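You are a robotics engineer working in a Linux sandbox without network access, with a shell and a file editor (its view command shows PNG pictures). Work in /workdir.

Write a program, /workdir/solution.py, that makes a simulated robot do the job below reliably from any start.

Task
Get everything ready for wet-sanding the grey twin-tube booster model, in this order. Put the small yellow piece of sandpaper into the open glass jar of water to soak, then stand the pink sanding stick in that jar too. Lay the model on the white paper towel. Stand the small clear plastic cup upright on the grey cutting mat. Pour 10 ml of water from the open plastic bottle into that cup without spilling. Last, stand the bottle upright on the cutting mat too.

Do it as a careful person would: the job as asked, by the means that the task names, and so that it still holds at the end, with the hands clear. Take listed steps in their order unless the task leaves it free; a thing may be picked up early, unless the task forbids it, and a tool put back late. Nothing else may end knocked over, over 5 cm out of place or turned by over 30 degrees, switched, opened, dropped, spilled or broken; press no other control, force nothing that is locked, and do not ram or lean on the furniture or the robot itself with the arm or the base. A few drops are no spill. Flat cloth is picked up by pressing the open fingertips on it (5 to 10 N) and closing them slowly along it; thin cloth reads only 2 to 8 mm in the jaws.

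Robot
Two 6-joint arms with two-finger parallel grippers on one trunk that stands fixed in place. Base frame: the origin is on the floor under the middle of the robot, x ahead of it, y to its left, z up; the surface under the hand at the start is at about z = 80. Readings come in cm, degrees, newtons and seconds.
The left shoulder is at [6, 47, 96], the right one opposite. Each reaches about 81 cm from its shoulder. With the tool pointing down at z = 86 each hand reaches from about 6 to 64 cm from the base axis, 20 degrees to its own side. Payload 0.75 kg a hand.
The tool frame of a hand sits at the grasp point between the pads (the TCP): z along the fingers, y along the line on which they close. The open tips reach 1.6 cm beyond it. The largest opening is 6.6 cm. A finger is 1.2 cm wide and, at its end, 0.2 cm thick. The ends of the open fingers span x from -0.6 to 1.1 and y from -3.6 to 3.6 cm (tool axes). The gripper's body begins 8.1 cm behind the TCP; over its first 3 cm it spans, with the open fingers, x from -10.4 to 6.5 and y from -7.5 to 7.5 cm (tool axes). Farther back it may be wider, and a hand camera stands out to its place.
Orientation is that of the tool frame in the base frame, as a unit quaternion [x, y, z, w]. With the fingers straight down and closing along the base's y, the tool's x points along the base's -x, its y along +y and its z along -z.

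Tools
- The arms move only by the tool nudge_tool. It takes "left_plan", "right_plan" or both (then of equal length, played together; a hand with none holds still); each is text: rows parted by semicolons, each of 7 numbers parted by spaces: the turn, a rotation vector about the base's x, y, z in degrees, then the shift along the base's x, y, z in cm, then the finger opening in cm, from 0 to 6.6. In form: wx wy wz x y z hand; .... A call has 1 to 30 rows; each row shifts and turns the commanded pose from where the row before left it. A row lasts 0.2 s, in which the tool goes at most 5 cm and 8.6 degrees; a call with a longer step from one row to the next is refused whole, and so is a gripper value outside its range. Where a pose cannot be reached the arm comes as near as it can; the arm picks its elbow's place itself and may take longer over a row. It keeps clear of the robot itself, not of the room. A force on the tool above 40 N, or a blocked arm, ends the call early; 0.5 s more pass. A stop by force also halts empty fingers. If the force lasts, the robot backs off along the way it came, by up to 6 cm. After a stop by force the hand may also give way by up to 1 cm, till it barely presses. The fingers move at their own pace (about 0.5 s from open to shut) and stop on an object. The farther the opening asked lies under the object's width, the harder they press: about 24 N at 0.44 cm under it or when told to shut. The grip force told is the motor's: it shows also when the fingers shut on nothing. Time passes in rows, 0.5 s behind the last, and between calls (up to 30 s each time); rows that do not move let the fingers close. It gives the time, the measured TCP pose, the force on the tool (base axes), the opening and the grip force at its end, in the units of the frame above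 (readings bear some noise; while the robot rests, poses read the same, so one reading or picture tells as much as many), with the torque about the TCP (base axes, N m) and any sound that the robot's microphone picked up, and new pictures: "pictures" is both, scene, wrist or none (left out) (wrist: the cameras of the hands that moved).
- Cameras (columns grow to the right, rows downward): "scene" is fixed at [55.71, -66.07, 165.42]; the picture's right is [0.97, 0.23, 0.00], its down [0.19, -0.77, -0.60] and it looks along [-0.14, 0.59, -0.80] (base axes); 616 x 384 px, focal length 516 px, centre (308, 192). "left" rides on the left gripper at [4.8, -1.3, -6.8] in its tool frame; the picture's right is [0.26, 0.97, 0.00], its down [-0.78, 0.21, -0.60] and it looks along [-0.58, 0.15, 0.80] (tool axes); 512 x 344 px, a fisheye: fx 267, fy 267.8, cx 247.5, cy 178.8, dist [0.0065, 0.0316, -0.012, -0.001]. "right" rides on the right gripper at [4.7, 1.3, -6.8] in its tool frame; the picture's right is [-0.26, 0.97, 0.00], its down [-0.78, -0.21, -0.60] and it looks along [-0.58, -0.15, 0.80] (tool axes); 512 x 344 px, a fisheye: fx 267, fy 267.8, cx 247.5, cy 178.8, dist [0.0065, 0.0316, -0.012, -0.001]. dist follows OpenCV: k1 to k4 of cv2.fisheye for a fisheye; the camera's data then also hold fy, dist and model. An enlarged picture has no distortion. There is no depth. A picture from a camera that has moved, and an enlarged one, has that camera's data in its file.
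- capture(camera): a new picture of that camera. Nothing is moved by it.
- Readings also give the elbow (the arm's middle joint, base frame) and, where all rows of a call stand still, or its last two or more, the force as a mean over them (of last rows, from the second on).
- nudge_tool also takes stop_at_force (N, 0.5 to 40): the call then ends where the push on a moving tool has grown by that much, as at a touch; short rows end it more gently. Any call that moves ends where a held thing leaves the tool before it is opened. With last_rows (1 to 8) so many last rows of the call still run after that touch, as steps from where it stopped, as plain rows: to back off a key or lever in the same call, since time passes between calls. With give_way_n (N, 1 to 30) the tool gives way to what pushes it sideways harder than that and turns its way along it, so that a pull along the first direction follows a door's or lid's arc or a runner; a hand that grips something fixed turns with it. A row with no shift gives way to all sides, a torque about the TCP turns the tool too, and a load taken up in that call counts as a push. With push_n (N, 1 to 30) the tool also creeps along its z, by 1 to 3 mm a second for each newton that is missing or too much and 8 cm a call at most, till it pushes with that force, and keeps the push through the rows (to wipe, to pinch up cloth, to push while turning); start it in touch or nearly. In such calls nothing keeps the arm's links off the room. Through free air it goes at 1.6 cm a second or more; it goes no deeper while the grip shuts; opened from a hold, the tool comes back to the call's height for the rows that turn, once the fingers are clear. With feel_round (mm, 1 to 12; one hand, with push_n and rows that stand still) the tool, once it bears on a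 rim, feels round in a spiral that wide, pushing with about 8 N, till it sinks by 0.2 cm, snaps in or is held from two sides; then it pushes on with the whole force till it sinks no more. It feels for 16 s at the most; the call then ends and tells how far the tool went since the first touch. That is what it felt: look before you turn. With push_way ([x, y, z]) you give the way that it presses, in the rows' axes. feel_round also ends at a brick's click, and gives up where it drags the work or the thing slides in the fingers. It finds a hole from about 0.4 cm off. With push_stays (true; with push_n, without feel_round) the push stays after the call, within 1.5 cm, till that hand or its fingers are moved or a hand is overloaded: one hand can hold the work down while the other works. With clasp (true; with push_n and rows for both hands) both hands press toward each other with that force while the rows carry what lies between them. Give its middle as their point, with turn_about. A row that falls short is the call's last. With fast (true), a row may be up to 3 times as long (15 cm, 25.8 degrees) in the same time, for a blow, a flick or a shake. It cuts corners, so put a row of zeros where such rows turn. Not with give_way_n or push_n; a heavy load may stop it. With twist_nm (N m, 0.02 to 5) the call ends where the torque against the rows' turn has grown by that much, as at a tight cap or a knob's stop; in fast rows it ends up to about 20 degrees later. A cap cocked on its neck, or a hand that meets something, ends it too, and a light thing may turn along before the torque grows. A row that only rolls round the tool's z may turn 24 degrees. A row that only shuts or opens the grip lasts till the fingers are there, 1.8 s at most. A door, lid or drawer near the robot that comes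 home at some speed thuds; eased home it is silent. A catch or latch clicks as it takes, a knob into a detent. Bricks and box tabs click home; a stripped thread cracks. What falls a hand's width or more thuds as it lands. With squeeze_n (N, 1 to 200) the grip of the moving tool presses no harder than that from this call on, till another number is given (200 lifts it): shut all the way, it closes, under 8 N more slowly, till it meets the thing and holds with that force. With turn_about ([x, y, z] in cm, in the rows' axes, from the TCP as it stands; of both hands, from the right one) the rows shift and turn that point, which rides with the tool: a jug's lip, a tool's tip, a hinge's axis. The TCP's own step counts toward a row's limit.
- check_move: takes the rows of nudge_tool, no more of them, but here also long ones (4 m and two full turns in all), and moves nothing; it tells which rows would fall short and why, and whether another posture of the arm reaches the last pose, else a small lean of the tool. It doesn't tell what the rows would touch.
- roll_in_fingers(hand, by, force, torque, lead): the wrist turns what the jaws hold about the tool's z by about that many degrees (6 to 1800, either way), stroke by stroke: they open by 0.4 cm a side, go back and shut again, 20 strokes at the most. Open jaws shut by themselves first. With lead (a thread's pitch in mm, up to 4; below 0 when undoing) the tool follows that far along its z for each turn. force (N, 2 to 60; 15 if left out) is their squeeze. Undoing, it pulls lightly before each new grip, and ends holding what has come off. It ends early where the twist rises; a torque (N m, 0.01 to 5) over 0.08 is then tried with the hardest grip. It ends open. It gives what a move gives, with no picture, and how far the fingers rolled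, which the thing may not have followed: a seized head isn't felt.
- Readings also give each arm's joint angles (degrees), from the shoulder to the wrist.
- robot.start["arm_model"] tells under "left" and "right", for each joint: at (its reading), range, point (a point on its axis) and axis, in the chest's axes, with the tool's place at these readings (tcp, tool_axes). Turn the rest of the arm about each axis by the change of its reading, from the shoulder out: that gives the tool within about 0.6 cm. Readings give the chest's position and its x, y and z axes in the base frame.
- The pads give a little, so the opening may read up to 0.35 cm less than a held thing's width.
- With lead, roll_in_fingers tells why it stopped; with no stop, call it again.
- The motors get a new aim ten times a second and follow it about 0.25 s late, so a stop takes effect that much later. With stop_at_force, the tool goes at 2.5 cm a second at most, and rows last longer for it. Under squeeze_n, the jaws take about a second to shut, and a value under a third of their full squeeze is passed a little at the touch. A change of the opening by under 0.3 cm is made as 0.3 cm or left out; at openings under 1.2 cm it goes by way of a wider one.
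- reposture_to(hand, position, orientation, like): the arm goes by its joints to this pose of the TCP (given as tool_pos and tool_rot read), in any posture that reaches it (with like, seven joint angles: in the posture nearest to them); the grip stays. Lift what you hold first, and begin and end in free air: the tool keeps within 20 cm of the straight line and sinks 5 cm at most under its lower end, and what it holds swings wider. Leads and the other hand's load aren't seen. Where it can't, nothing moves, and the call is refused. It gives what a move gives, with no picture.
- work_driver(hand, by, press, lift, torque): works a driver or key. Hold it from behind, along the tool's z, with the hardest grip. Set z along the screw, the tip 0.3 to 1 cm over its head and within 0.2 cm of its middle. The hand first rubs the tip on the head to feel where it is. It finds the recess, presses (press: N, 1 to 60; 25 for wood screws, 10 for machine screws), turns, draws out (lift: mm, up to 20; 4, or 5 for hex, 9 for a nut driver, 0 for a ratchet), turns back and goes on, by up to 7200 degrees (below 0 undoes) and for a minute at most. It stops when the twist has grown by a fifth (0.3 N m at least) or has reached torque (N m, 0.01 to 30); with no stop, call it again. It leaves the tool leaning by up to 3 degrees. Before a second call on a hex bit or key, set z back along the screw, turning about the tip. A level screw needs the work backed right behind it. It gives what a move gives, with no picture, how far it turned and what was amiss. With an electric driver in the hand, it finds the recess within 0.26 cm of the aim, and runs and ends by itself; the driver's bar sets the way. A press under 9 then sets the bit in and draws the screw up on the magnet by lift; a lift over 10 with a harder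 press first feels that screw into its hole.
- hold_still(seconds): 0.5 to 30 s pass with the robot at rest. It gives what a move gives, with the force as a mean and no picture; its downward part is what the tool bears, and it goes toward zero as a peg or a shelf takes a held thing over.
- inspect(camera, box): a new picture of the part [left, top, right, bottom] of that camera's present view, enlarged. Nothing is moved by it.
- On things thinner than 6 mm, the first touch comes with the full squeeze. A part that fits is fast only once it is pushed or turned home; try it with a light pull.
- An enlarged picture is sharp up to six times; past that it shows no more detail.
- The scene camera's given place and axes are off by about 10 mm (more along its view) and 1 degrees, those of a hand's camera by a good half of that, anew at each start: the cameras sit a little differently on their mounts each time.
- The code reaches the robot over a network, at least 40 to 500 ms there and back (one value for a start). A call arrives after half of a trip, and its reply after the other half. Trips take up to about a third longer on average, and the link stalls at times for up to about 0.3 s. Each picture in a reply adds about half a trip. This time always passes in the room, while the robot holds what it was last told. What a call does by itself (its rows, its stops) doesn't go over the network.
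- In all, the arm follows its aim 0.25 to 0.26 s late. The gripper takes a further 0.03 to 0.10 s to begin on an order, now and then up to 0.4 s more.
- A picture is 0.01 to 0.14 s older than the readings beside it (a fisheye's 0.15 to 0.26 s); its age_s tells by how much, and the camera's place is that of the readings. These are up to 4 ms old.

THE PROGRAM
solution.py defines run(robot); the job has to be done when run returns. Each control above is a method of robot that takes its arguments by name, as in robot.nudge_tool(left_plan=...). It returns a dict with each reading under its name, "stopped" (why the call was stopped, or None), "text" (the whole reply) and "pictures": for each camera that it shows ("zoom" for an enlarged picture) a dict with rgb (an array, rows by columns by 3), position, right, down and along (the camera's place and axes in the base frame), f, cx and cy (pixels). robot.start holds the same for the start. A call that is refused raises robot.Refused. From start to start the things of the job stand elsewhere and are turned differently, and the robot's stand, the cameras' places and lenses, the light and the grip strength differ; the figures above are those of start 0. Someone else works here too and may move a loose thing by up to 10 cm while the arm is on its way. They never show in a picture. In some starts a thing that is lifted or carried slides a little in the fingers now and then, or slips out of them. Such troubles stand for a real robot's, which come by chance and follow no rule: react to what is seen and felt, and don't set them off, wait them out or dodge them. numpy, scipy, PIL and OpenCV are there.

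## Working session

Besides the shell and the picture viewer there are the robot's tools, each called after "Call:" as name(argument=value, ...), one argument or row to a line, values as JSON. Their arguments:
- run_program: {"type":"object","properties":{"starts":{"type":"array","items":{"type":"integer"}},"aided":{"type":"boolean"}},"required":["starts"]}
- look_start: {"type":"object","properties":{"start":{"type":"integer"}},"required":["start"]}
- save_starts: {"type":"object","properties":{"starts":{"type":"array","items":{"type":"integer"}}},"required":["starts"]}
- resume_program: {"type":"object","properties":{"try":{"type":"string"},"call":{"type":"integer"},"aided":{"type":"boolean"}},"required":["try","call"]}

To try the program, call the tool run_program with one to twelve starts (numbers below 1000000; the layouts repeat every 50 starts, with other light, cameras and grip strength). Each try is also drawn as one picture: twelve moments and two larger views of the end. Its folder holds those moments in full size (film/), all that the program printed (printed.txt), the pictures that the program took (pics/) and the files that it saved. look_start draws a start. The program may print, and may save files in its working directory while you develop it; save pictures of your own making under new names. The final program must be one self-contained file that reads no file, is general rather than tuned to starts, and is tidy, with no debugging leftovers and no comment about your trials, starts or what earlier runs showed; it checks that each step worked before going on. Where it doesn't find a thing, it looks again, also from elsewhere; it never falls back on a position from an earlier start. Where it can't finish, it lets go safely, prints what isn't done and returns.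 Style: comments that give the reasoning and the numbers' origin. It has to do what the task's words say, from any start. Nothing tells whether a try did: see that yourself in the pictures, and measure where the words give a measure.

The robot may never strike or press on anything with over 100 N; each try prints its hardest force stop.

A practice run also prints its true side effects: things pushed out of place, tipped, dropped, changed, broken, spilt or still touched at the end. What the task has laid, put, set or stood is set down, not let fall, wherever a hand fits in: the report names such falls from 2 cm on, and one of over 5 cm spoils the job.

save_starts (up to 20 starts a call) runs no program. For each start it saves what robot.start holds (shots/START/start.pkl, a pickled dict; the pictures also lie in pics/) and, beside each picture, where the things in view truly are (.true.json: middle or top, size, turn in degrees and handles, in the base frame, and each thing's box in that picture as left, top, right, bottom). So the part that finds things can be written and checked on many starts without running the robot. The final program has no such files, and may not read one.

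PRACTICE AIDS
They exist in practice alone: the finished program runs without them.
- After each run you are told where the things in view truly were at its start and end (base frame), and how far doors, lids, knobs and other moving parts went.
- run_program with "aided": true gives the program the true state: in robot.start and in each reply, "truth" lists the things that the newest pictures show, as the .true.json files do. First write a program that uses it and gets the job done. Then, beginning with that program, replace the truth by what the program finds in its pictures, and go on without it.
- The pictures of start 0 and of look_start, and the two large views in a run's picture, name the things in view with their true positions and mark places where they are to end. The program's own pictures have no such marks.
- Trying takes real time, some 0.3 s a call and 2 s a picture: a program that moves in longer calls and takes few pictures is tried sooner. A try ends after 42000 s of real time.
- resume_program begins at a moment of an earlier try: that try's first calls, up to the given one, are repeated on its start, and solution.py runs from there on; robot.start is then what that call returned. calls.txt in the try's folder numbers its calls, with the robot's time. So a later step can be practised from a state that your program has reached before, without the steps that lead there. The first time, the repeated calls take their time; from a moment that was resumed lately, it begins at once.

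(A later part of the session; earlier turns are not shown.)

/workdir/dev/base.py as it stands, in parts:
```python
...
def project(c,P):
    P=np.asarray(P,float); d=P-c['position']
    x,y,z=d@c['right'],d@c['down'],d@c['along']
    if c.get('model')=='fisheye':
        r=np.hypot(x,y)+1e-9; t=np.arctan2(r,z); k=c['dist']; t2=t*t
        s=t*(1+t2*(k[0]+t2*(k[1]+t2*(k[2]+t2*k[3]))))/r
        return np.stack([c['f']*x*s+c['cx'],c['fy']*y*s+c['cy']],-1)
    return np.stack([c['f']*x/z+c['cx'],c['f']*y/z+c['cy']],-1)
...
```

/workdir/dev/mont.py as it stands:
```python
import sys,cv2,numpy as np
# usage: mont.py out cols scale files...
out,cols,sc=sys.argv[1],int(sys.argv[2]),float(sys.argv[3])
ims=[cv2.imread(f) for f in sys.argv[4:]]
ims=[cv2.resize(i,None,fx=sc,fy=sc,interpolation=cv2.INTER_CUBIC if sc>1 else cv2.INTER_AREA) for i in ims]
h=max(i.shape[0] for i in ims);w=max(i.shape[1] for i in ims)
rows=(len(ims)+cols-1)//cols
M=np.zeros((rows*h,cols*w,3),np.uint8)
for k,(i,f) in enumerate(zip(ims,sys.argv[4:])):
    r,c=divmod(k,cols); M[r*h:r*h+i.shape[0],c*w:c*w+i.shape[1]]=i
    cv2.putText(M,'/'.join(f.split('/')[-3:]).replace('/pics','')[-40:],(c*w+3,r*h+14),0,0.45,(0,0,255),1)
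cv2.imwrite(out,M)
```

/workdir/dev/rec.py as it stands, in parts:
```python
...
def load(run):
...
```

Call:
run_program(
  starts=[0,1,8],
  aided=true,
)

```text
start 0: the program ran to its end; ended at 64 s after 43 calls; force stops 0; side effects: none; picture: runs/004_start0/film.png
truly, at the start (base frame, cm): curled sandpaper middle [33.5, -16.5, 80.2], its own corners [[33.5, -13.6, 80.0], [30.8, -17.6, 80.0], [33.6, -19.4, 80.0], [36.2, -15.4, 80.0]], 100% lying open; rinse jar middle [34.8, -9.7, 83.7], turned -178.0 degrees; fine sanding stick middle [31.9, 6.3, 80.4], turned -98.0 degrees; twin booster model middle [60.3, -10.3, 81.8], turned -126.0 degrees; paper towel middle [41.0, -37.0, 80.0], its own corners [[32.4, -23.5, 80.3], [34.1, -51.4, 80.1], [49.6, -50.5, 80.0], [47.9, -22.6, 80.3]], 100% lying open; water cup middle [45.5, 7.7, 81.9], turned 168.0 degrees; cutting mat top [67.5, -9.0, 80.2], turned -90.0 degrees; water bottle middle [43.5, -3.9, 88.1], turned 44.0 degrees; unpainted model wing middle [55.0, 22.5, 80.2], turned -95.0 degrees; stirring stick middle [51.5, 32.0, 80.1], turned -87.0 degrees; black clamp handle middle [62.5, 15.5, 80.7], turned to -0.0 degrees (shut 0.0, open 40.0); cutting mat middle [67.2, -14.9, 80.1], turned -90.0 degrees; spring clamp middle [63.7, 16.7, 80.6], turned -52.0 degrees
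truly, at the end (base frame, cm): curled sandpaper middle [33.5, -16.5, 80.2], its own corners [[33.5, -13.6, 80.0], [30.8, -17.6, 80.0], [33.6, -19.4, 80.0], [36.2, -15.4, 80.0]], 100% lying open; rinse jar middle [34.8, -9.7, 83.7], turned -178.0 degrees; fine sanding stick middle [31.9, 6.3, 80.4], turned -98.0 degrees; twin booster model middle [60.3, -10.3, 81.8], turned -126.0 degrees; paper towel middle [41.0, -37.0, 80.0], its own corners [[32.4, -23.5, 80.3], [34.1, -51.4, 80.1], [49.6, -50.5, 80.0], [47.9, -22.6, 80.3]], 100% lying open; water cup middle [45.5, 7.7, 81.9], turned 168.0 degrees; cutting mat top [67.5, -9.0, 80.2], turned -90.0 degrees; water bottle middle [43.5, -3.9, 88.1], turned 44.0 degrees; cutting mat middle [67.2, -14.9, 80.1], turned -90.0 degrees; display base middle [58.0, -47.5, 81.0], turned -90.0 degrees; unpainted model wing middle [55.0, 22.5, 80.2], turned -95.0 degrees; stirring stick middle [51.5, 32.0, 80.1], turned -87.0 degrees; black clamp handle middle [62.5, 15.5, 80.7], turned to -0.0 degrees (shut 0.0, open 40.0); wide brush middle [59.3, -56.6, 80.4], turned 1.0 degrees; spring clamp middle [63.7, 16.7, 80.6], turned -52.0 degrees
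truly, parts that move: black clamp handle turns from 0 (shut) to 40 (open) degrees: -0 at the start, -0 to -0 on the way, -0 at the end
short': 'row 1, 2 (row 1: the arm is stretched; short by 22.2 cm and 0.0 degrees; no clear posture reaches the last pose from here)', 'truth': [{'name': 'curled sandpaper', 'centre': [33.5, -16.5, 80.2], 'corners': [[36.2, -15.4, 80.0], [33.5, -13.6, 80.0], [30.8, -17.6, 80.0], [33.6, -19.4, 80.0]], 'top_z': 80.5, 'own_corners': [[33.5, -13.6, 80.0], [30.8, -17.6, 80.0], [33.6, -19.4, 80.0], [36.2, -15.4, 80.0]], 'lies_open': 1.0}, {'name': 'rinse jar', 'centre': [34.8, -9.7, 83.7], 'size': [6.0, 6.0, 7.4], 'yaw': -178.0, 'tilt': 0, 'foot_top_z': [80.0, 87.4]}, {'name': 'fine sanding stick', 'centre': [31.9, 6.3, 80.4], 'size': [14.0, 1.9, 0.8], 'yaw': -98.0, 'tilt': 0, 'foot_top_z': [80.0, 80.8]}, {'name': 'twin booster model', 'centre': [60.3, -10.3, 81.8], 'size': [22.2, 7.5, 3.3], 'yaw': -126.0, 'tilt': 0, 'foot_top_z': [80.2, 83.5]}, {'name': 'paper towel', 'centre': [41.0, -37.0, 80.0], 'corners': [[49.6, -50.5, 80.0], [47.9, -22.6, 80.3], [32.4, -23.5, 80.3], [34.1, -51.4, 80.1]], 'top_z': 80.3, 'own_corners': [[32.4, -23.5, 80.3], [34.1, -51.4, 80.1], [49.6, -50.5, 80.0], [47.9, -22.6, 80.3]], 'lies_open': 1.0}, {'name': 'water cup', 'centre': [45.5, 7.7, 81.9], 'size': [4.5, 4.4, 3.8], 'yaw': 168.0, 'tilt': 0, 'foot_top_z': [80.0, 83.8]}, {'name': 'cutting mat', 'top': [67.5, -9.0, 80.2], 'size': [30.0, 30.0], 'yaw': -90.0}, {'name': 'water bottle', 'centre': [43.5, -3.9, 88.1], 'size': [6.2, 6.2, 16.3], 'yaw': 44.0, 'tilt': 0, 'foot_top_z': [80.0, 96.3]}, {'name': 'cutting mat', 'centre': [67.2, -14.9, 80.1], 'size': [48.4, 33.1, 0.2], 'yaw': -90.0, 'tilt': 0, 'foot_top_z': [80.0, 80.2]}, {'name': 'display base', 'centre': [58.0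, -47.5, 81.0], 'size': [10.0, 10.0, 2.0], 'yaw': -90.0, 'tilt': 0, 'foot_top_z': [80.0, 82.0]}, {'name': 'unpainted model wing', 'centre': [55.0, 22.5, 80.2], 'size': [9.0, 5.6, 0.4], 'yaw': -95.0, 'tilt': 0, 'foot_top_z': [80.0, 80.4]}, {'name': 'stirring stick', 'centre': [51.5, 32.0, 80.1], 'size': [14.0, 0.6, 0.2], 'yaw': -87.0, 'tilt': 0, 'foot_top_z': [80.0, 80.2]}, {'name': 'black clamp handle', 'centre': [62.5, 15.5, 80.7], 'moves': 'turns', 'axis': [0.0, 0.0, -1.0], 'pivot': [63.5, 15.7, 80.6], 'now': -0.0, 'shut_open': [0.0, 40.0]}, {'name': 'wide brush', 'centre': [59.3, -56.6, 80.4], 'size': [18.7, 0.8, 0.8], 'yaw': 1.0, 'tilt': 23, 'foot_top_z': [79.7, 81.1]}, {'name': 'spring clamp', 'centre': [63.7, 16.7, 80.6], 'size': [7.4, 2.8, 1.3], 'yaw': -52.0, 'tilt': 0, 'foot_top_z': [80.0, 81.3]}], 'pictures': {}}

start 1: the program ran to its end; ended at 63 s after 43 calls; force stops 0; side effects: none; picture: runs/004_start1/film.png
truly, at the start (base frame, cm): curled sandpaper middle [33.5, -21.5, 80.2], its own corners [[33.5, -18.6, 80.0], [30.8, -22.6, 80.0], [33.6, -24.4, 80.0], [36.2, -20.4, 80.0]], 100% lying open; rinse jar middle [44.6, -23.8, 83.7], turned -1.0 degrees; fine sanding stick middle [27.1, 0.3, 80.4], turned -149.0 degrees; twin booster model middle [60.3, -15.3, 81.8], turned -126.0 degrees; paper towel middle [41.0, -42.0, 80.0], its own corners [[32.4, -28.5, 80.3], [34.1, -56.4, 80.1], [49.6, -55.5, 80.0], [47.9, -27.6, 80.3]], 100% lying open; water cup middle [39.1, -4.8, 81.9], turned -44.0 degrees; cutting mat top [67.5, -14.0, 80.2], turned -90.0 degrees; water bottle middle [34.8, 11.2, 88.1], turned -74.0 degrees; unpainted model wing middle [55.0, 17.5, 80.2], turned -95.0 degrees; stirring stick middle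 [51.5, 27.0, 80.1], turned -87.0 degrees; black clamp handle middle [62.5, 10.5, 80.7], turned to -0.0 degrees (shut 0.0, open 40.0); cutting mat middle [67.2, -19.9, 80.1], turned -90.0 degrees; spring clamp middle [63.7, 11.7, 80.6], turned -52.0 degrees; display base middle [58.0, -52.5, 81.0], turned -90.0 degrees
truly, at the end (base frame, cm): curled sandpaper middle [33.5, -21.5, 80.2], its own corners [[33.5, -18.6, 80.0], [30.8, -22.6, 80.0], [33.6, -24.4, 80.0], [36.2, -20.4, 80.0]], 100% lying open; rinse jar middle [44.6, -23.8, 83.7], turned -1.0 degrees; fine sanding stick middle [27.1, 0.3, 80.4], turned -149.0 degrees; twin booster model middle [60.3, -15.3, 81.8], turned -126.0 degrees; paper towel middle [41.0, -42.0, 80.0], its own corners [[32.4, -28.5, 80.3], [34.1, -56.4, 80.1], [49.6, -55.5, 80.0], [47.9, -27.6, 80.3]], 100% lying open; water cup middle [39.1, -4.8, 81.9], turned -44.0 degrees; cutting mat top [67.5, -14.0, 80.2], turned -90.0 degrees; water bottle middle [34.8, 11.2, 88.1], turned -74.0 degrees; cutting mat middle [67.2, -19.9, 80.1], turned -90.0 degrees; unpainted model wing middle [55.0, 17.5, 80.2], turned -95.0 degrees; stirring stick middle [51.5, 27.0, 80.1], turned -87.0 degrees; display base middle [58.0, -52.5, 81.0], turned -90.0 degrees; primer jar lid middle [77.8, -1.4, 85.3], turned -73.0 degrees; black clamp handle middle [62.5, 10.5, 80.7], turned to -0.0 degrees (shut 0.0, open 40.0); primer jar middle [77.8, -1.4, 83.0], turned -73.0 degrees; spring clamp middle [63.7, 11.7, 80.6], turned -52.0 degrees
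truly, parts that move: black clamp handle turns from 0 (shut) to 40 (open) degrees: -0 at the start, -0 to -0 on the way, -0 at the end
th': [{'name': 'curled sandpaper', 'centre': [33.5, -21.5, 80.2], 'corners': [[36.2, -20.4, 80.0], [33.5, -18.6, 80.0], [30.8, -22.6, 80.0], [33.6, -24.4, 80.0]], 'top_z': 80.5, 'own_corners': [[33.5, -18.6, 80.0], [30.8, -22.6, 80.0], [33.6, -24.4, 80.0], [36.2, -20.4, 80.0]], 'lies_open': 1.0}, {'name': 'rinse jar', 'centre': [44.6, -23.8, 83.7], 'size': [6.0, 6.0, 7.4], 'yaw': -1.0, 'tilt': 0, 'foot_top_z': [80.0, 87.4]}, {'name': 'fine sanding stick', 'centre': [27.1, 0.3, 80.4], 'size': [14.0, 1.9, 0.8], 'yaw': -149.0, 'tilt': 0, 'foot_top_z': [80.0, 80.8]}, {'name': 'twin booster model', 'centre': [60.3, -15.3, 81.8], 'size': [22.2, 7.5, 3.3], 'yaw': -126.0, 'tilt': 0, 'foot_top_z': [80.2, 83.5]}, {'name': 'paper towel', 'centre': [41.0, -42.0, 80.0], 'corners': [[49.6, -55.5, 80.0], [47.9, -27.6, 80.3], [32.4, -28.5, 80.3], [34.1, -56.4, 80.1]], 'top_z': 80.3, 'own_corners': [[32.4, -28.5, 80.3], [34.1, -56.4, 80.1], [49.6, -55.5, 80.0], [47.9, -27.6, 80.3]], 'lies_open': 1.0}, {'name': 'water cup', 'centre': [39.1, -4.8, 81.9], 'size': [4.5, 4.4, 3.8], 'yaw': -44.0, 'tilt': 0, 'foot_top_z': [80.0, 83.8]}, {'name': 'cutting mat', 'top': [67.5, -14.0, 80.2], 'size': [30.0, 30.0], 'yaw': -90.0}, {'name': 'water bottle', 'centre': [34.8, 11.2, 88.1], 'size': [6.2, 6.2, 16.3], 'yaw': -74.0, 'tilt': 0, 'foot_top_z': [80.0, 96.3]}, {'name': 'cutting mat', 'centre': [67.2, -19.9, 80.1], 'size': [48.4, 33.1, 0.2], 'yaw': -90.0, 'tilt': 0, 'foot_top_z': [80.0, 80.2]}, {'name': 'unpainted model wing', 'centre': [55.0, 17.5, 80.2], 'size': [9.0, 5.6, 0.4], 'yaw': -95.0, 'tilt': 0, 'foot_top_z': [80.0, 80.4]}, {'name': 'stirring stick', 'centre':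 [51.5, 27.0, 80.1], 'size': [14.0, 0.6, 0.2], 'yaw': -87.0, 'tilt': 0, 'foot_top_z': [80.0, 80.2]}, {'name': 'display base', 'centre': [58.0, -52.5, 81.0], 'size': [10.0, 10.0, 2.0], 'yaw': -90.0, 'tilt': 0, 'foot_top_z': [80.0, 82.0]}, {'name': 'primer jar lid', 'centre': [77.8, -1.4, 85.3], 'size': [4.6, 4.6, 2.0], 'yaw': -73.0, 'tilt': 0, 'foot_top_z': [84.3, 86.4]}, {'name': 'black clamp handle', 'centre': [62.5, 10.5, 80.7], 'moves': 'turns', 'axis': [0.0, 0.0, -1.0], 'pivot': [63.5, 10.7, 80.6], 'now': -0.0, 'shut_open': [0.0, 40.0]}, {'name': 'primer jar', 'centre': [77.8, -1.4, 83.0], 'size': [4.4, 4.4, 5.7], 'yaw': -73.0, 'tilt': 0, 'foot_top_z': [80.2, 85.9]}, {'name': 'spring clamp', 'centre': [63.7, 11.7, 80.6], 'size': [7.4, 2.8, 1.3], 'yaw': -52.0, 'tilt': 0, 'foot_top_z': [80.0, 81.3]}], 'pictures': {}}

start 8: the program ran to its end; ended at 77 s after 43 calls; force stops 0; side effects: none; picture: runs/004_start8/film.png
truly, at the start (base frame, cm): curled sandpaper middle [33.5, -16.5, 80.2], its own corners [[33.5, -13.6, 80.0], [30.8, -17.6, 80.0], [33.6, -19.4, 80.0], [36.2, -15.4, 80.0]], 100% lying open; rinse jar middle [44.8, -13.3, 83.7], turned 166.0 degrees; fine sanding stick middle [30.0, 8.1, 80.4], turned -3.0 degrees; twin booster model middle [60.3, -10.3, 81.8], turned -126.0 degrees; paper towel middle [41.0, -37.0, 80.0], its own corners [[32.4, -23.5, 80.3], [34.1, -51.4, 80.1], [49.6, -50.5, 80.0], [47.9, -22.6, 80.3]], 100% lying open; water cup middle [35.9, -1.0, 81.9], turned 145.0 degrees; cutting mat top [67.5, -9.0, 80.2], turned -90.0 degrees; water bottle middle [45.1, 12.8, 88.1], turned -149.0 degrees; unpainted model wing middle [55.0, 22.5, 80.2], turned -95.0 degrees; black clamp handle middle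 [62.5, 15.5, 80.7], turned to -0.0 degrees (shut 0.0, open 40.0); stirring stick middle [51.5, 32.0, 80.1], turned -87.0 degrees; cutting mat middle [67.2, -14.9, 80.1], turned -90.0 degrees; spring clamp middle [63.7, 16.7, 80.6], turned -52.0 degrees
truly, at the end (base frame, cm): curled sandpaper middle [33.5, -16.5, 80.2], its own corners [[33.5, -13.6, 80.0], [30.8, -17.6, 80.0], [33.6, -19.4, 80.0], [36.2, -15.4, 80.0]], 100% lying open; rinse jar middle [44.8, -13.3, 83.7], turned 166.0 degrees; fine sanding stick middle [30.0, 8.1, 80.4], turned -3.0 degrees; twin booster model middle [60.3, -10.3, 81.8], turned -126.0 degrees; paper towel middle [41.0, -37.0, 80.0], its own corners [[32.4, -23.5, 80.3], [34.1, -51.4, 80.1], [49.6, -50.5, 80.0], [47.9, -22.6, 80.3]], 100% lying open; water cup middle [35.9, -1.0, 81.9], turned 145.0 degrees; cutting mat top [67.5, -9.0, 80.2], turned -90.0 degrees; water bottle middle [45.1, 12.8, 88.1], turned -149.0 degrees; cutting mat middle [67.2, -14.9, 80.1], turned -90.0 degrees; display base middle [58.0, -47.5, 81.0], turned -90.0 degrees; unpainted model wing middle [55.0, 22.5, 80.2], turned -95.0 degrees; black clamp handle middle [62.5, 15.5, 80.7], turned to -0.0 degrees (shut 0.0, open 40.0); spring clamp middle [63.7, 16.7, 80.6], turned -52.0 degrees; wide brush middle [59.3, -56.6, 80.4], turned 1.0 degrees
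truly, parts that move: black clamp handle turns from 0 (shut) to 40 (open) degrees: -0 at the start, -0 to -0 on the way, -0 at the end; booth fan switch turns from -13 (shut) to 13 (open) degrees: -13 at the start, -13 to -13 on the way, -13 at the end
ort': 'row 1, 2 (row 1: the arm is stretched; short by 22.2 cm and 0.0 degrees; no clear posture reaches the last pose from here)', 'truth': [{'name': 'curled sandpaper', 'centre': [33.5, -16.5, 80.2], 'corners': [[36.2, -15.4, 80.0], [33.5, -13.6, 80.0], [30.8, -17.6, 80.0], [33.6, -19.4, 80.0]], 'top_z': 80.5, 'own_corners': [[33.5, -13.6, 80.0], [30.8, -17.6, 80.0], [33.6, -19.4, 80.0], [36.2, -15.4, 80.0]], 'lies_open': 1.0}, {'name': 'rinse jar', 'centre': [44.8, -13.3, 83.7], 'size': [6.0, 6.0, 7.4], 'yaw': 166.0, 'tilt': 0, 'foot_top_z': [80.0, 87.4]}, {'name': 'fine sanding stick', 'centre': [30.0, 8.1, 80.4], 'size': [14.0, 1.9, 0.8], 'yaw': -3.0, 'tilt': 0, 'foot_top_z': [80.0, 80.8]}, {'name': 'twin booster model', 'centre': [60.3, -10.3, 81.8], 'size': [22.2, 7.5, 3.3], 'yaw': -126.0, 'tilt': 0, 'foot_top_z': [80.2, 83.5]}, {'name': 'paper towel', 'centre': [41.0, -37.0, 80.0], 'corners': [[49.6, -50.5, 80.0], [47.9, -22.6, 80.3], [32.4, -23.5, 80.3], [34.1, -51.4, 80.1]], 'top_z': 80.3, 'own_corners': [[32.4, -23.5, 80.3], [34.1, -51.4, 80.1], [49.6, -50.5, 80.0], [47.9, -22.6, 80.3]], 'lies_open': 1.0}, {'name': 'water cup', 'centre': [35.9, -1.0, 81.9], 'size': [4.5, 4.4, 3.8], 'yaw': 145.0, 'tilt': 0, 'foot_top_z': [80.0, 83.8]}, {'name': 'cutting mat', 'top': [67.5, -9.0, 80.2], 'size': [30.0, 30.0], 'yaw': -90.0}, {'name': 'water bottle', 'centre': [45.1, 12.8, 88.1], 'size': [6.2, 6.2, 16.3], 'yaw': -149.0, 'tilt': 0, 'foot_top_z': [80.0, 96.3]}, {'name': 'cutting mat', 'centre': [67.2, -14.9, 80.1], 'size':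 [48.4, 33.1, 0.2], 'yaw': -90.0, 'tilt': 0, 'foot_top_z': [80.0, 80.2]}, {'name': 'display base', 'centre': [58.0, -47.5, 81.0], 'size': [10.0, 10.0, 2.0], 'yaw': -90.0, 'tilt': 0, 'foot_top_z': [80.0, 82.0]}, {'name': 'unpainted model wing', 'centre': [55.0, 22.5, 80.2], 'size': [9.0, 5.6, 0.4], 'yaw': -95.0, 'tilt': 0, 'foot_top_z': [80.0, 80.4]}, {'name': 'black clamp handle', 'centre': [62.5, 15.5, 80.7], 'moves': 'turns', 'axis': [0.0, 0.0, -1.0], 'pivot': [63.5, 15.7, 80.6], 'now': -0.0, 'shut_open': [0.0, 40.0]}, {'name': 'stirring stick', 'centre': [51.5, 32.0, 80.1], 'size': [14.0, 0.6, 0.2], 'yaw': -87.0, 'tilt': 0, 'foot_top_z': [80.0, 80.2]}, {'name': 'spring clamp', 'centre': [63.7, 16.7, 80.6], 'size': [7.4, 2.8, 1.3], 'yaw': -52.0, 'tilt': 0, 'foot_top_z': [80.0, 81.3]}, {'name': 'wide brush', 'centre': [59.3, -56.6, 80.4], 'size': [18.7, 0.8, 0.8], 'yaw': 1.0, 'tilt': 23, 'foot_top_z': [79.7, 81.1]}], 'pictures': {}}
```

```bash
cd /workdir; cut -c1-230 runs/004_start0/printed.txt | head -50; ls runs/004_start0/pics/*.png | wc -l;  python3 dev/mont.py dev/m.png 4 0.8 $(ls runs/004_start0/pics/*right.png | sed -n 5,20p)
```

```text
right t 3.3 cmd [ 31.66 -15.9  105.98] err [ 0.03 -0.01  0.03] [ 0.   -0.11  0.  ] q [50.4, 9.1, 0.0, 78.4, 0.0, 93.2, 50.3] F [-1.8, -2.9, -3.1] w 6.6 0.1
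time: 3.3
left_tool_pos: [27.74, 8.6, 106.04]
left_tool_rot: [0.001, 1.0, 0.006, -0.003]
left_force: [-3.8, 7.2, -4.8]
left_mean force: [-4.54, 8.56, -5.66]
left_moment: [-0.32, -0.05, -0.04]
left_gripper_width: 6.6
left_finger_force: 0.1
left_joint angles: [60.5, 17.2, 0.0, 66.9, -0.1, 96.7, 60.4]
left_elbow: [13.21, 34.3, 122.9]
right_tool_pos: [31.69, -15.91, 106.01]
right_tool_rot: [-0.001, 1.0, -0.004, -0.003]
right_force: [-1.8, -2.9, -3.1]
right_mean force: [-2.06, -3.17, -3.08]
right_moment: [0.25, -0.12, -0.01]
right_gripper_width: 6.6
right_finger_force: 0.1
right_joint angles: [50.4, 9.1, 0.0, 78.4, 0.0, 93.2, 50.3]
right_elbow: [12.79, -38.8, 124.71]
right joints allow a turn about the tool's z of: [120.0, -220.0]
chest position: [0.0, -0.0, 96.0]
chest axes: [[1.0, 0.0, 0.0], [0.0, 1.0, 0.0], [0.0, 0.0, 1.0]]
right t 4.8 cmd [ 31.66 -15.9  105.98] err [ 0.03 -0.01  0.04] [ 0.   -0.11  0.  ] q [50.4, 9.1, 0.0, 78.4, 0.0, 93.2, 50.3] F [-2.5, -2.9, -2.8] w 6.6 0.1
right t 6.3 cmd [ 31.66 -15.9  105.98] err [0.03 0.   0.04] [ 0.   -0.11  0.  ] q [50.5, 9.1, 0.0, 78.4, 0.0, 93.2, 50.3] F [-1.4, -2.6, -1.6] w 6.6 0.0
right t 8.2 cmd [ 35. -22. 108.] err [ 0.21  0.34 -0.44] [-0.34  0.46 -0.11] q [40.9, 5.8, 0.0, 79.8, 0.1, 94.9, 40.9] F [9.2, 9.2, 3.1] w 6.6 0.1
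right t 10.5 cmd [ 45. -22. 105.] err [-0.16 -0.02  0.04] [0.58 0.51 0.02] q [32.4, 21.2, 0.0, 62.7, 0.8, 96.2, 2.5] F [-17.1, -10.3, -9.5] w 6.6 0.0
right t 12.8 cmd [ 50. -22. 100.] err [-0.13  0.04  0.55] [0.75 0.46 0.21] q [29.3, 22.7, 0.0, 69.5, 1.1, 77.9, -1.0] F [2.9, 2.8, 6.0] w 6.6 0.0
right t 15.1 cmd [ 55. -20.  95.] err [-0.23  0.03  0.48] [0.7  0.28 0.35] q [28.5, 25.2, 0.0, 78.4, 1.8, 51.4, -2.6] F [3.9, 2.2, 5.1] w 6.6 0.0
right t 18.3 cmd [ 55. -20.  95.] err [-0.08 -0.15  0.19] [ 0.18 -0.24  0.13] q [28.5, 25.3, 0.0, 78.8, 1.0, 50.7, 37.8] F [-1.1, -1.4, 3.3] w 6.6 0.1
right t 21.4 cmd [ 55. -20.  95.] err [-0.3  -0.03  0.01] [0.58 0.63 0.44] q [28.4, 25.4, 0.0, 78.9, 2.0, 51.0, -2.9] F [-10.8, -4.7, -0.6] w 6.6 0.1
right t 24.5 cmd [ 55. -20.  95.] err [-0.38 -0.12 -0.11] [0.21 1.53 0.48] q [28.3, 25.7, 0.0, 78.4, 2.2, 52.1, -42.9] F [-16.3, -8.2, -2.1] w 6.6 0.0
right t 27.6 cmd [ 55. -20.  95.] err [-0.13 -0.04 -0.08] [0.38 0.66 0.78] q [28.3, 25.8, 0.0, 78.3, 2.1, 51.3, -3.3] F [5.9, 2.4, 4.2] w 6.6 0.1
right t 30.1 cmd [ 58. -22. 100.] err [-0.04  0.07 -1.74] [-0.37  2.35  0.61] q [24.0, 19.7, 0.0, 88.4, 10.4, 29.8, -13.4] F [17.4, 8.9, -0.3] w 6.6 0.1
right t 34.8 cmd [ 62. -22. 100.] err [-0.22 -0.16 -0.22] [-0.42  0.2  -0.45] q [22.5, 24.6, 0.0, 78.6, 8.8, 32.7, 77.3] F [-15.6, -6.1, -2.9] w 6.6 0.0
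right t 38.8 cmd [ 62. -22. 100.] err [-0.18 -0.18 -0.27] [-1.26  0.81 -0.75] q [22.6, 25.0, 0.0, 77.5, 7.4, 34.2, 138.5] F [-12.4, -5.5, -0.9] w 6.6 0.0
right t 42.1 cmd [ 55. -25. 100.] err [ 0.19  0.01 -1.46] [-1.4   1.26 -0.71] q [29.7, 20.6, 0.0, 80.9, -18.6, 55.2, 127.5] F [17.5, 8.9, 0.8] w 6.6 0.0
right t 50.4 cmd [ 55. -25. 100.] err [-0.21 -0.17 -0.08] [0.18 1.63 0.57] q [16.4, 21.6, 0.0, 76.8, 23.8, 62.6, -81.3] F [-16.3, -4.3, -4.2] w 6.6 0.1
right t 54.7 cmd [ 50. -28.  92.] err [-0.13 -0.12  0.27] [0.9  0.38 0.34] q [22.9, 23.4, 0.0, 84.1, 0.8, 67.5, 2.2] F [-6.6, -3.3, 0.1] w 6.6 0.0
right t 57.2 cmd [ 50. -28.  92.] err [-0.31 -0.1   0.03] [0.59 0.51 0.12] q [22.8, 38.1, 0.0, 60.8, 1.5, 96.4, 2.5] F [-21.6, -8.9, -3.2] w 6.6 0.0
right t 59.7 cmd [ 50. -28.  92.] err [-0.14 -0.15 -1.33] [0.04 1.98 0.2 ] q [23.0, 25.6, 0.0, 83.6, 0.6, 67.7, 2.7] F [18.1, 7.9, -0.3] w 6.6 0.0
right t 62.6 cmd [ 45. -22. 105.] err [ 0.18 -0.19 -0.71] [-0.13  1.39  0.13] q [32.1, 22.5, 0.0, 62.2, 0.6, 96.6, 2.0] F [-9.9, -7.0, -9.8] w 6.6 0.1
{'stopped': None, 'text': 'right hand would fall short: row 1, 2 (row 1: the arm is stretched; short by 22.2 cm and 0.0 degrees; no clear posture reaches the last pose from here)', 'right hand would fall short': 'row 1, 2 (row 1: 
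44
```

View /workdir/dev/m.png

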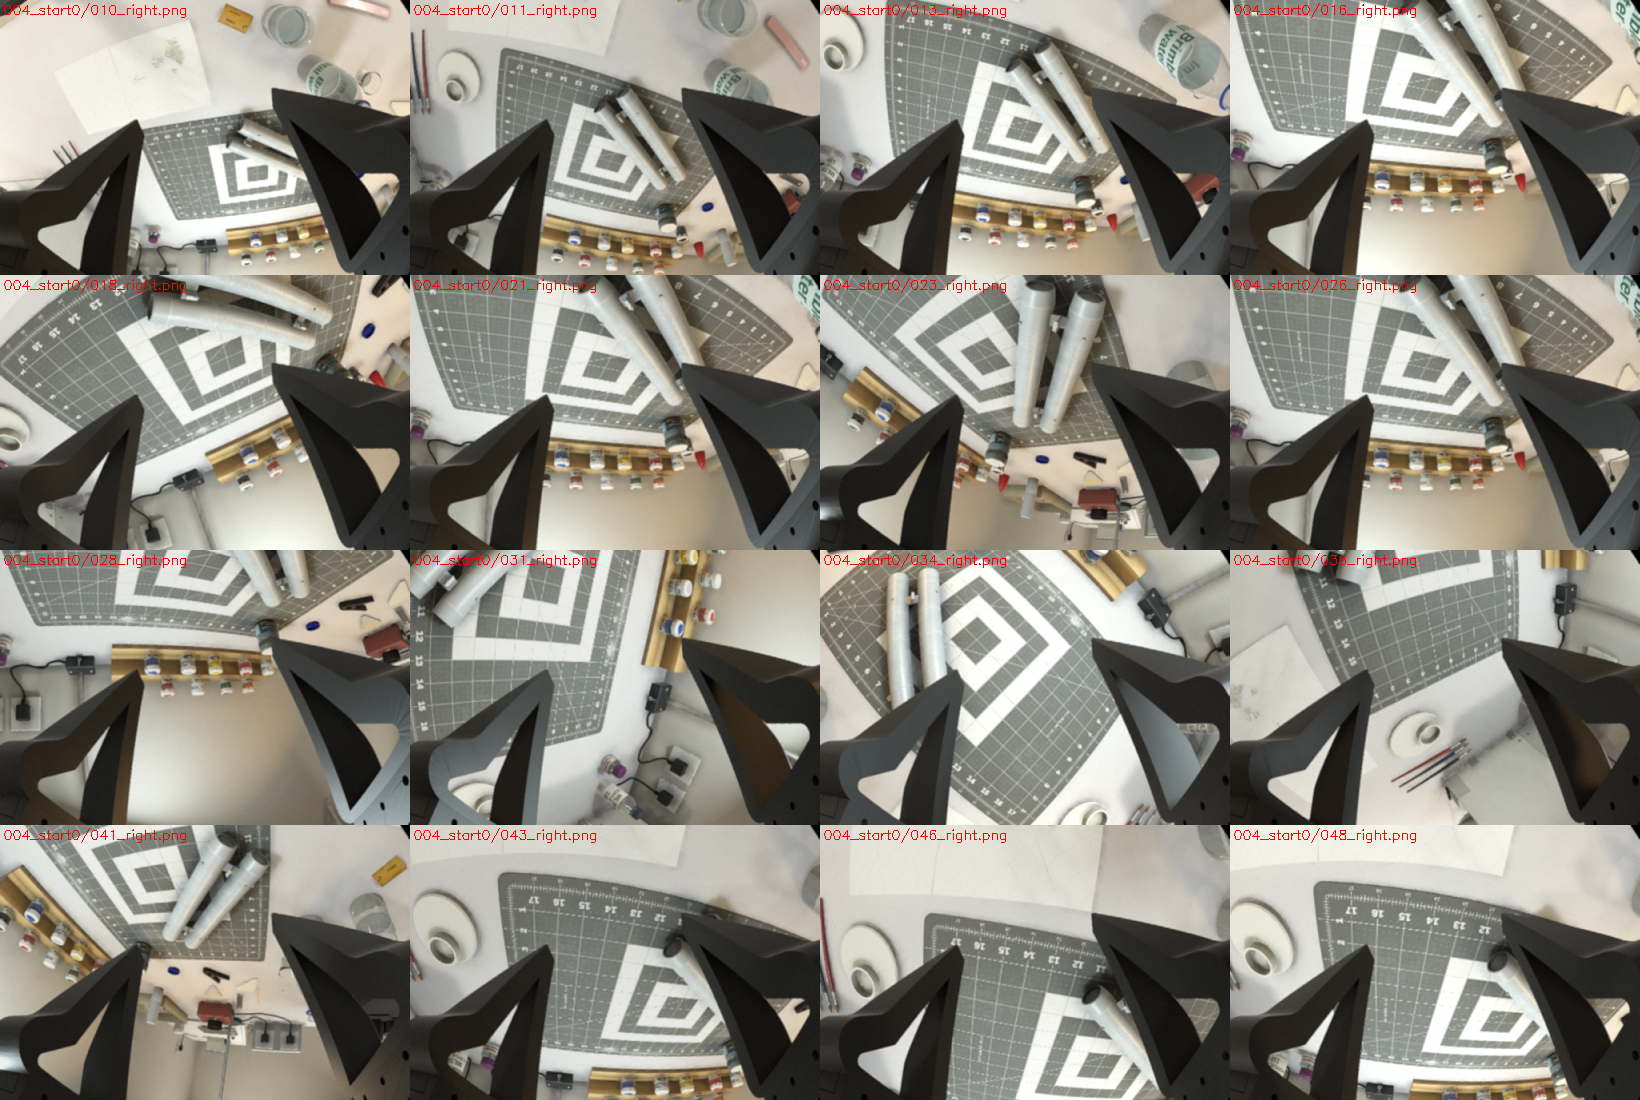

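```bash
cd /workdir; cat > dev/ortho.py <<'E'
from base import *; from rec import load
def ortho(c,x0,x1,y0,y1,z,ppc):
    xs=np.arange(x0,x1,1/ppc); ys=np.arange(y0,y1,1/ppc)
    X,Y=np.meshgrid(xs,ys,indexing='ij')
    P=np.stack([X,Y,np.full_like(X,z)],-1)
    uv=project(c,P).astype(np.float32)
    return cv2.remap(c['rgb'],uv[...,0],uv[...,1],cv2.INTER_LINEAR)
if __name__=='__main__':
    L=load('/workdir/runs/004_start8')
    acc=None
    for n,name,kw,r in L[1:6]:
        o=ortho(r['pictures']['zoom'],48,86,-42,12,80.2,30)
        acc=o if acc is None else np.where((acc.sum(2)==0)[...,None],o,acc)
    cv2.imwrite('m.png',acc[...,::-1])
E
cd dev; python3 ortho.py
```

```text
(no output)
```

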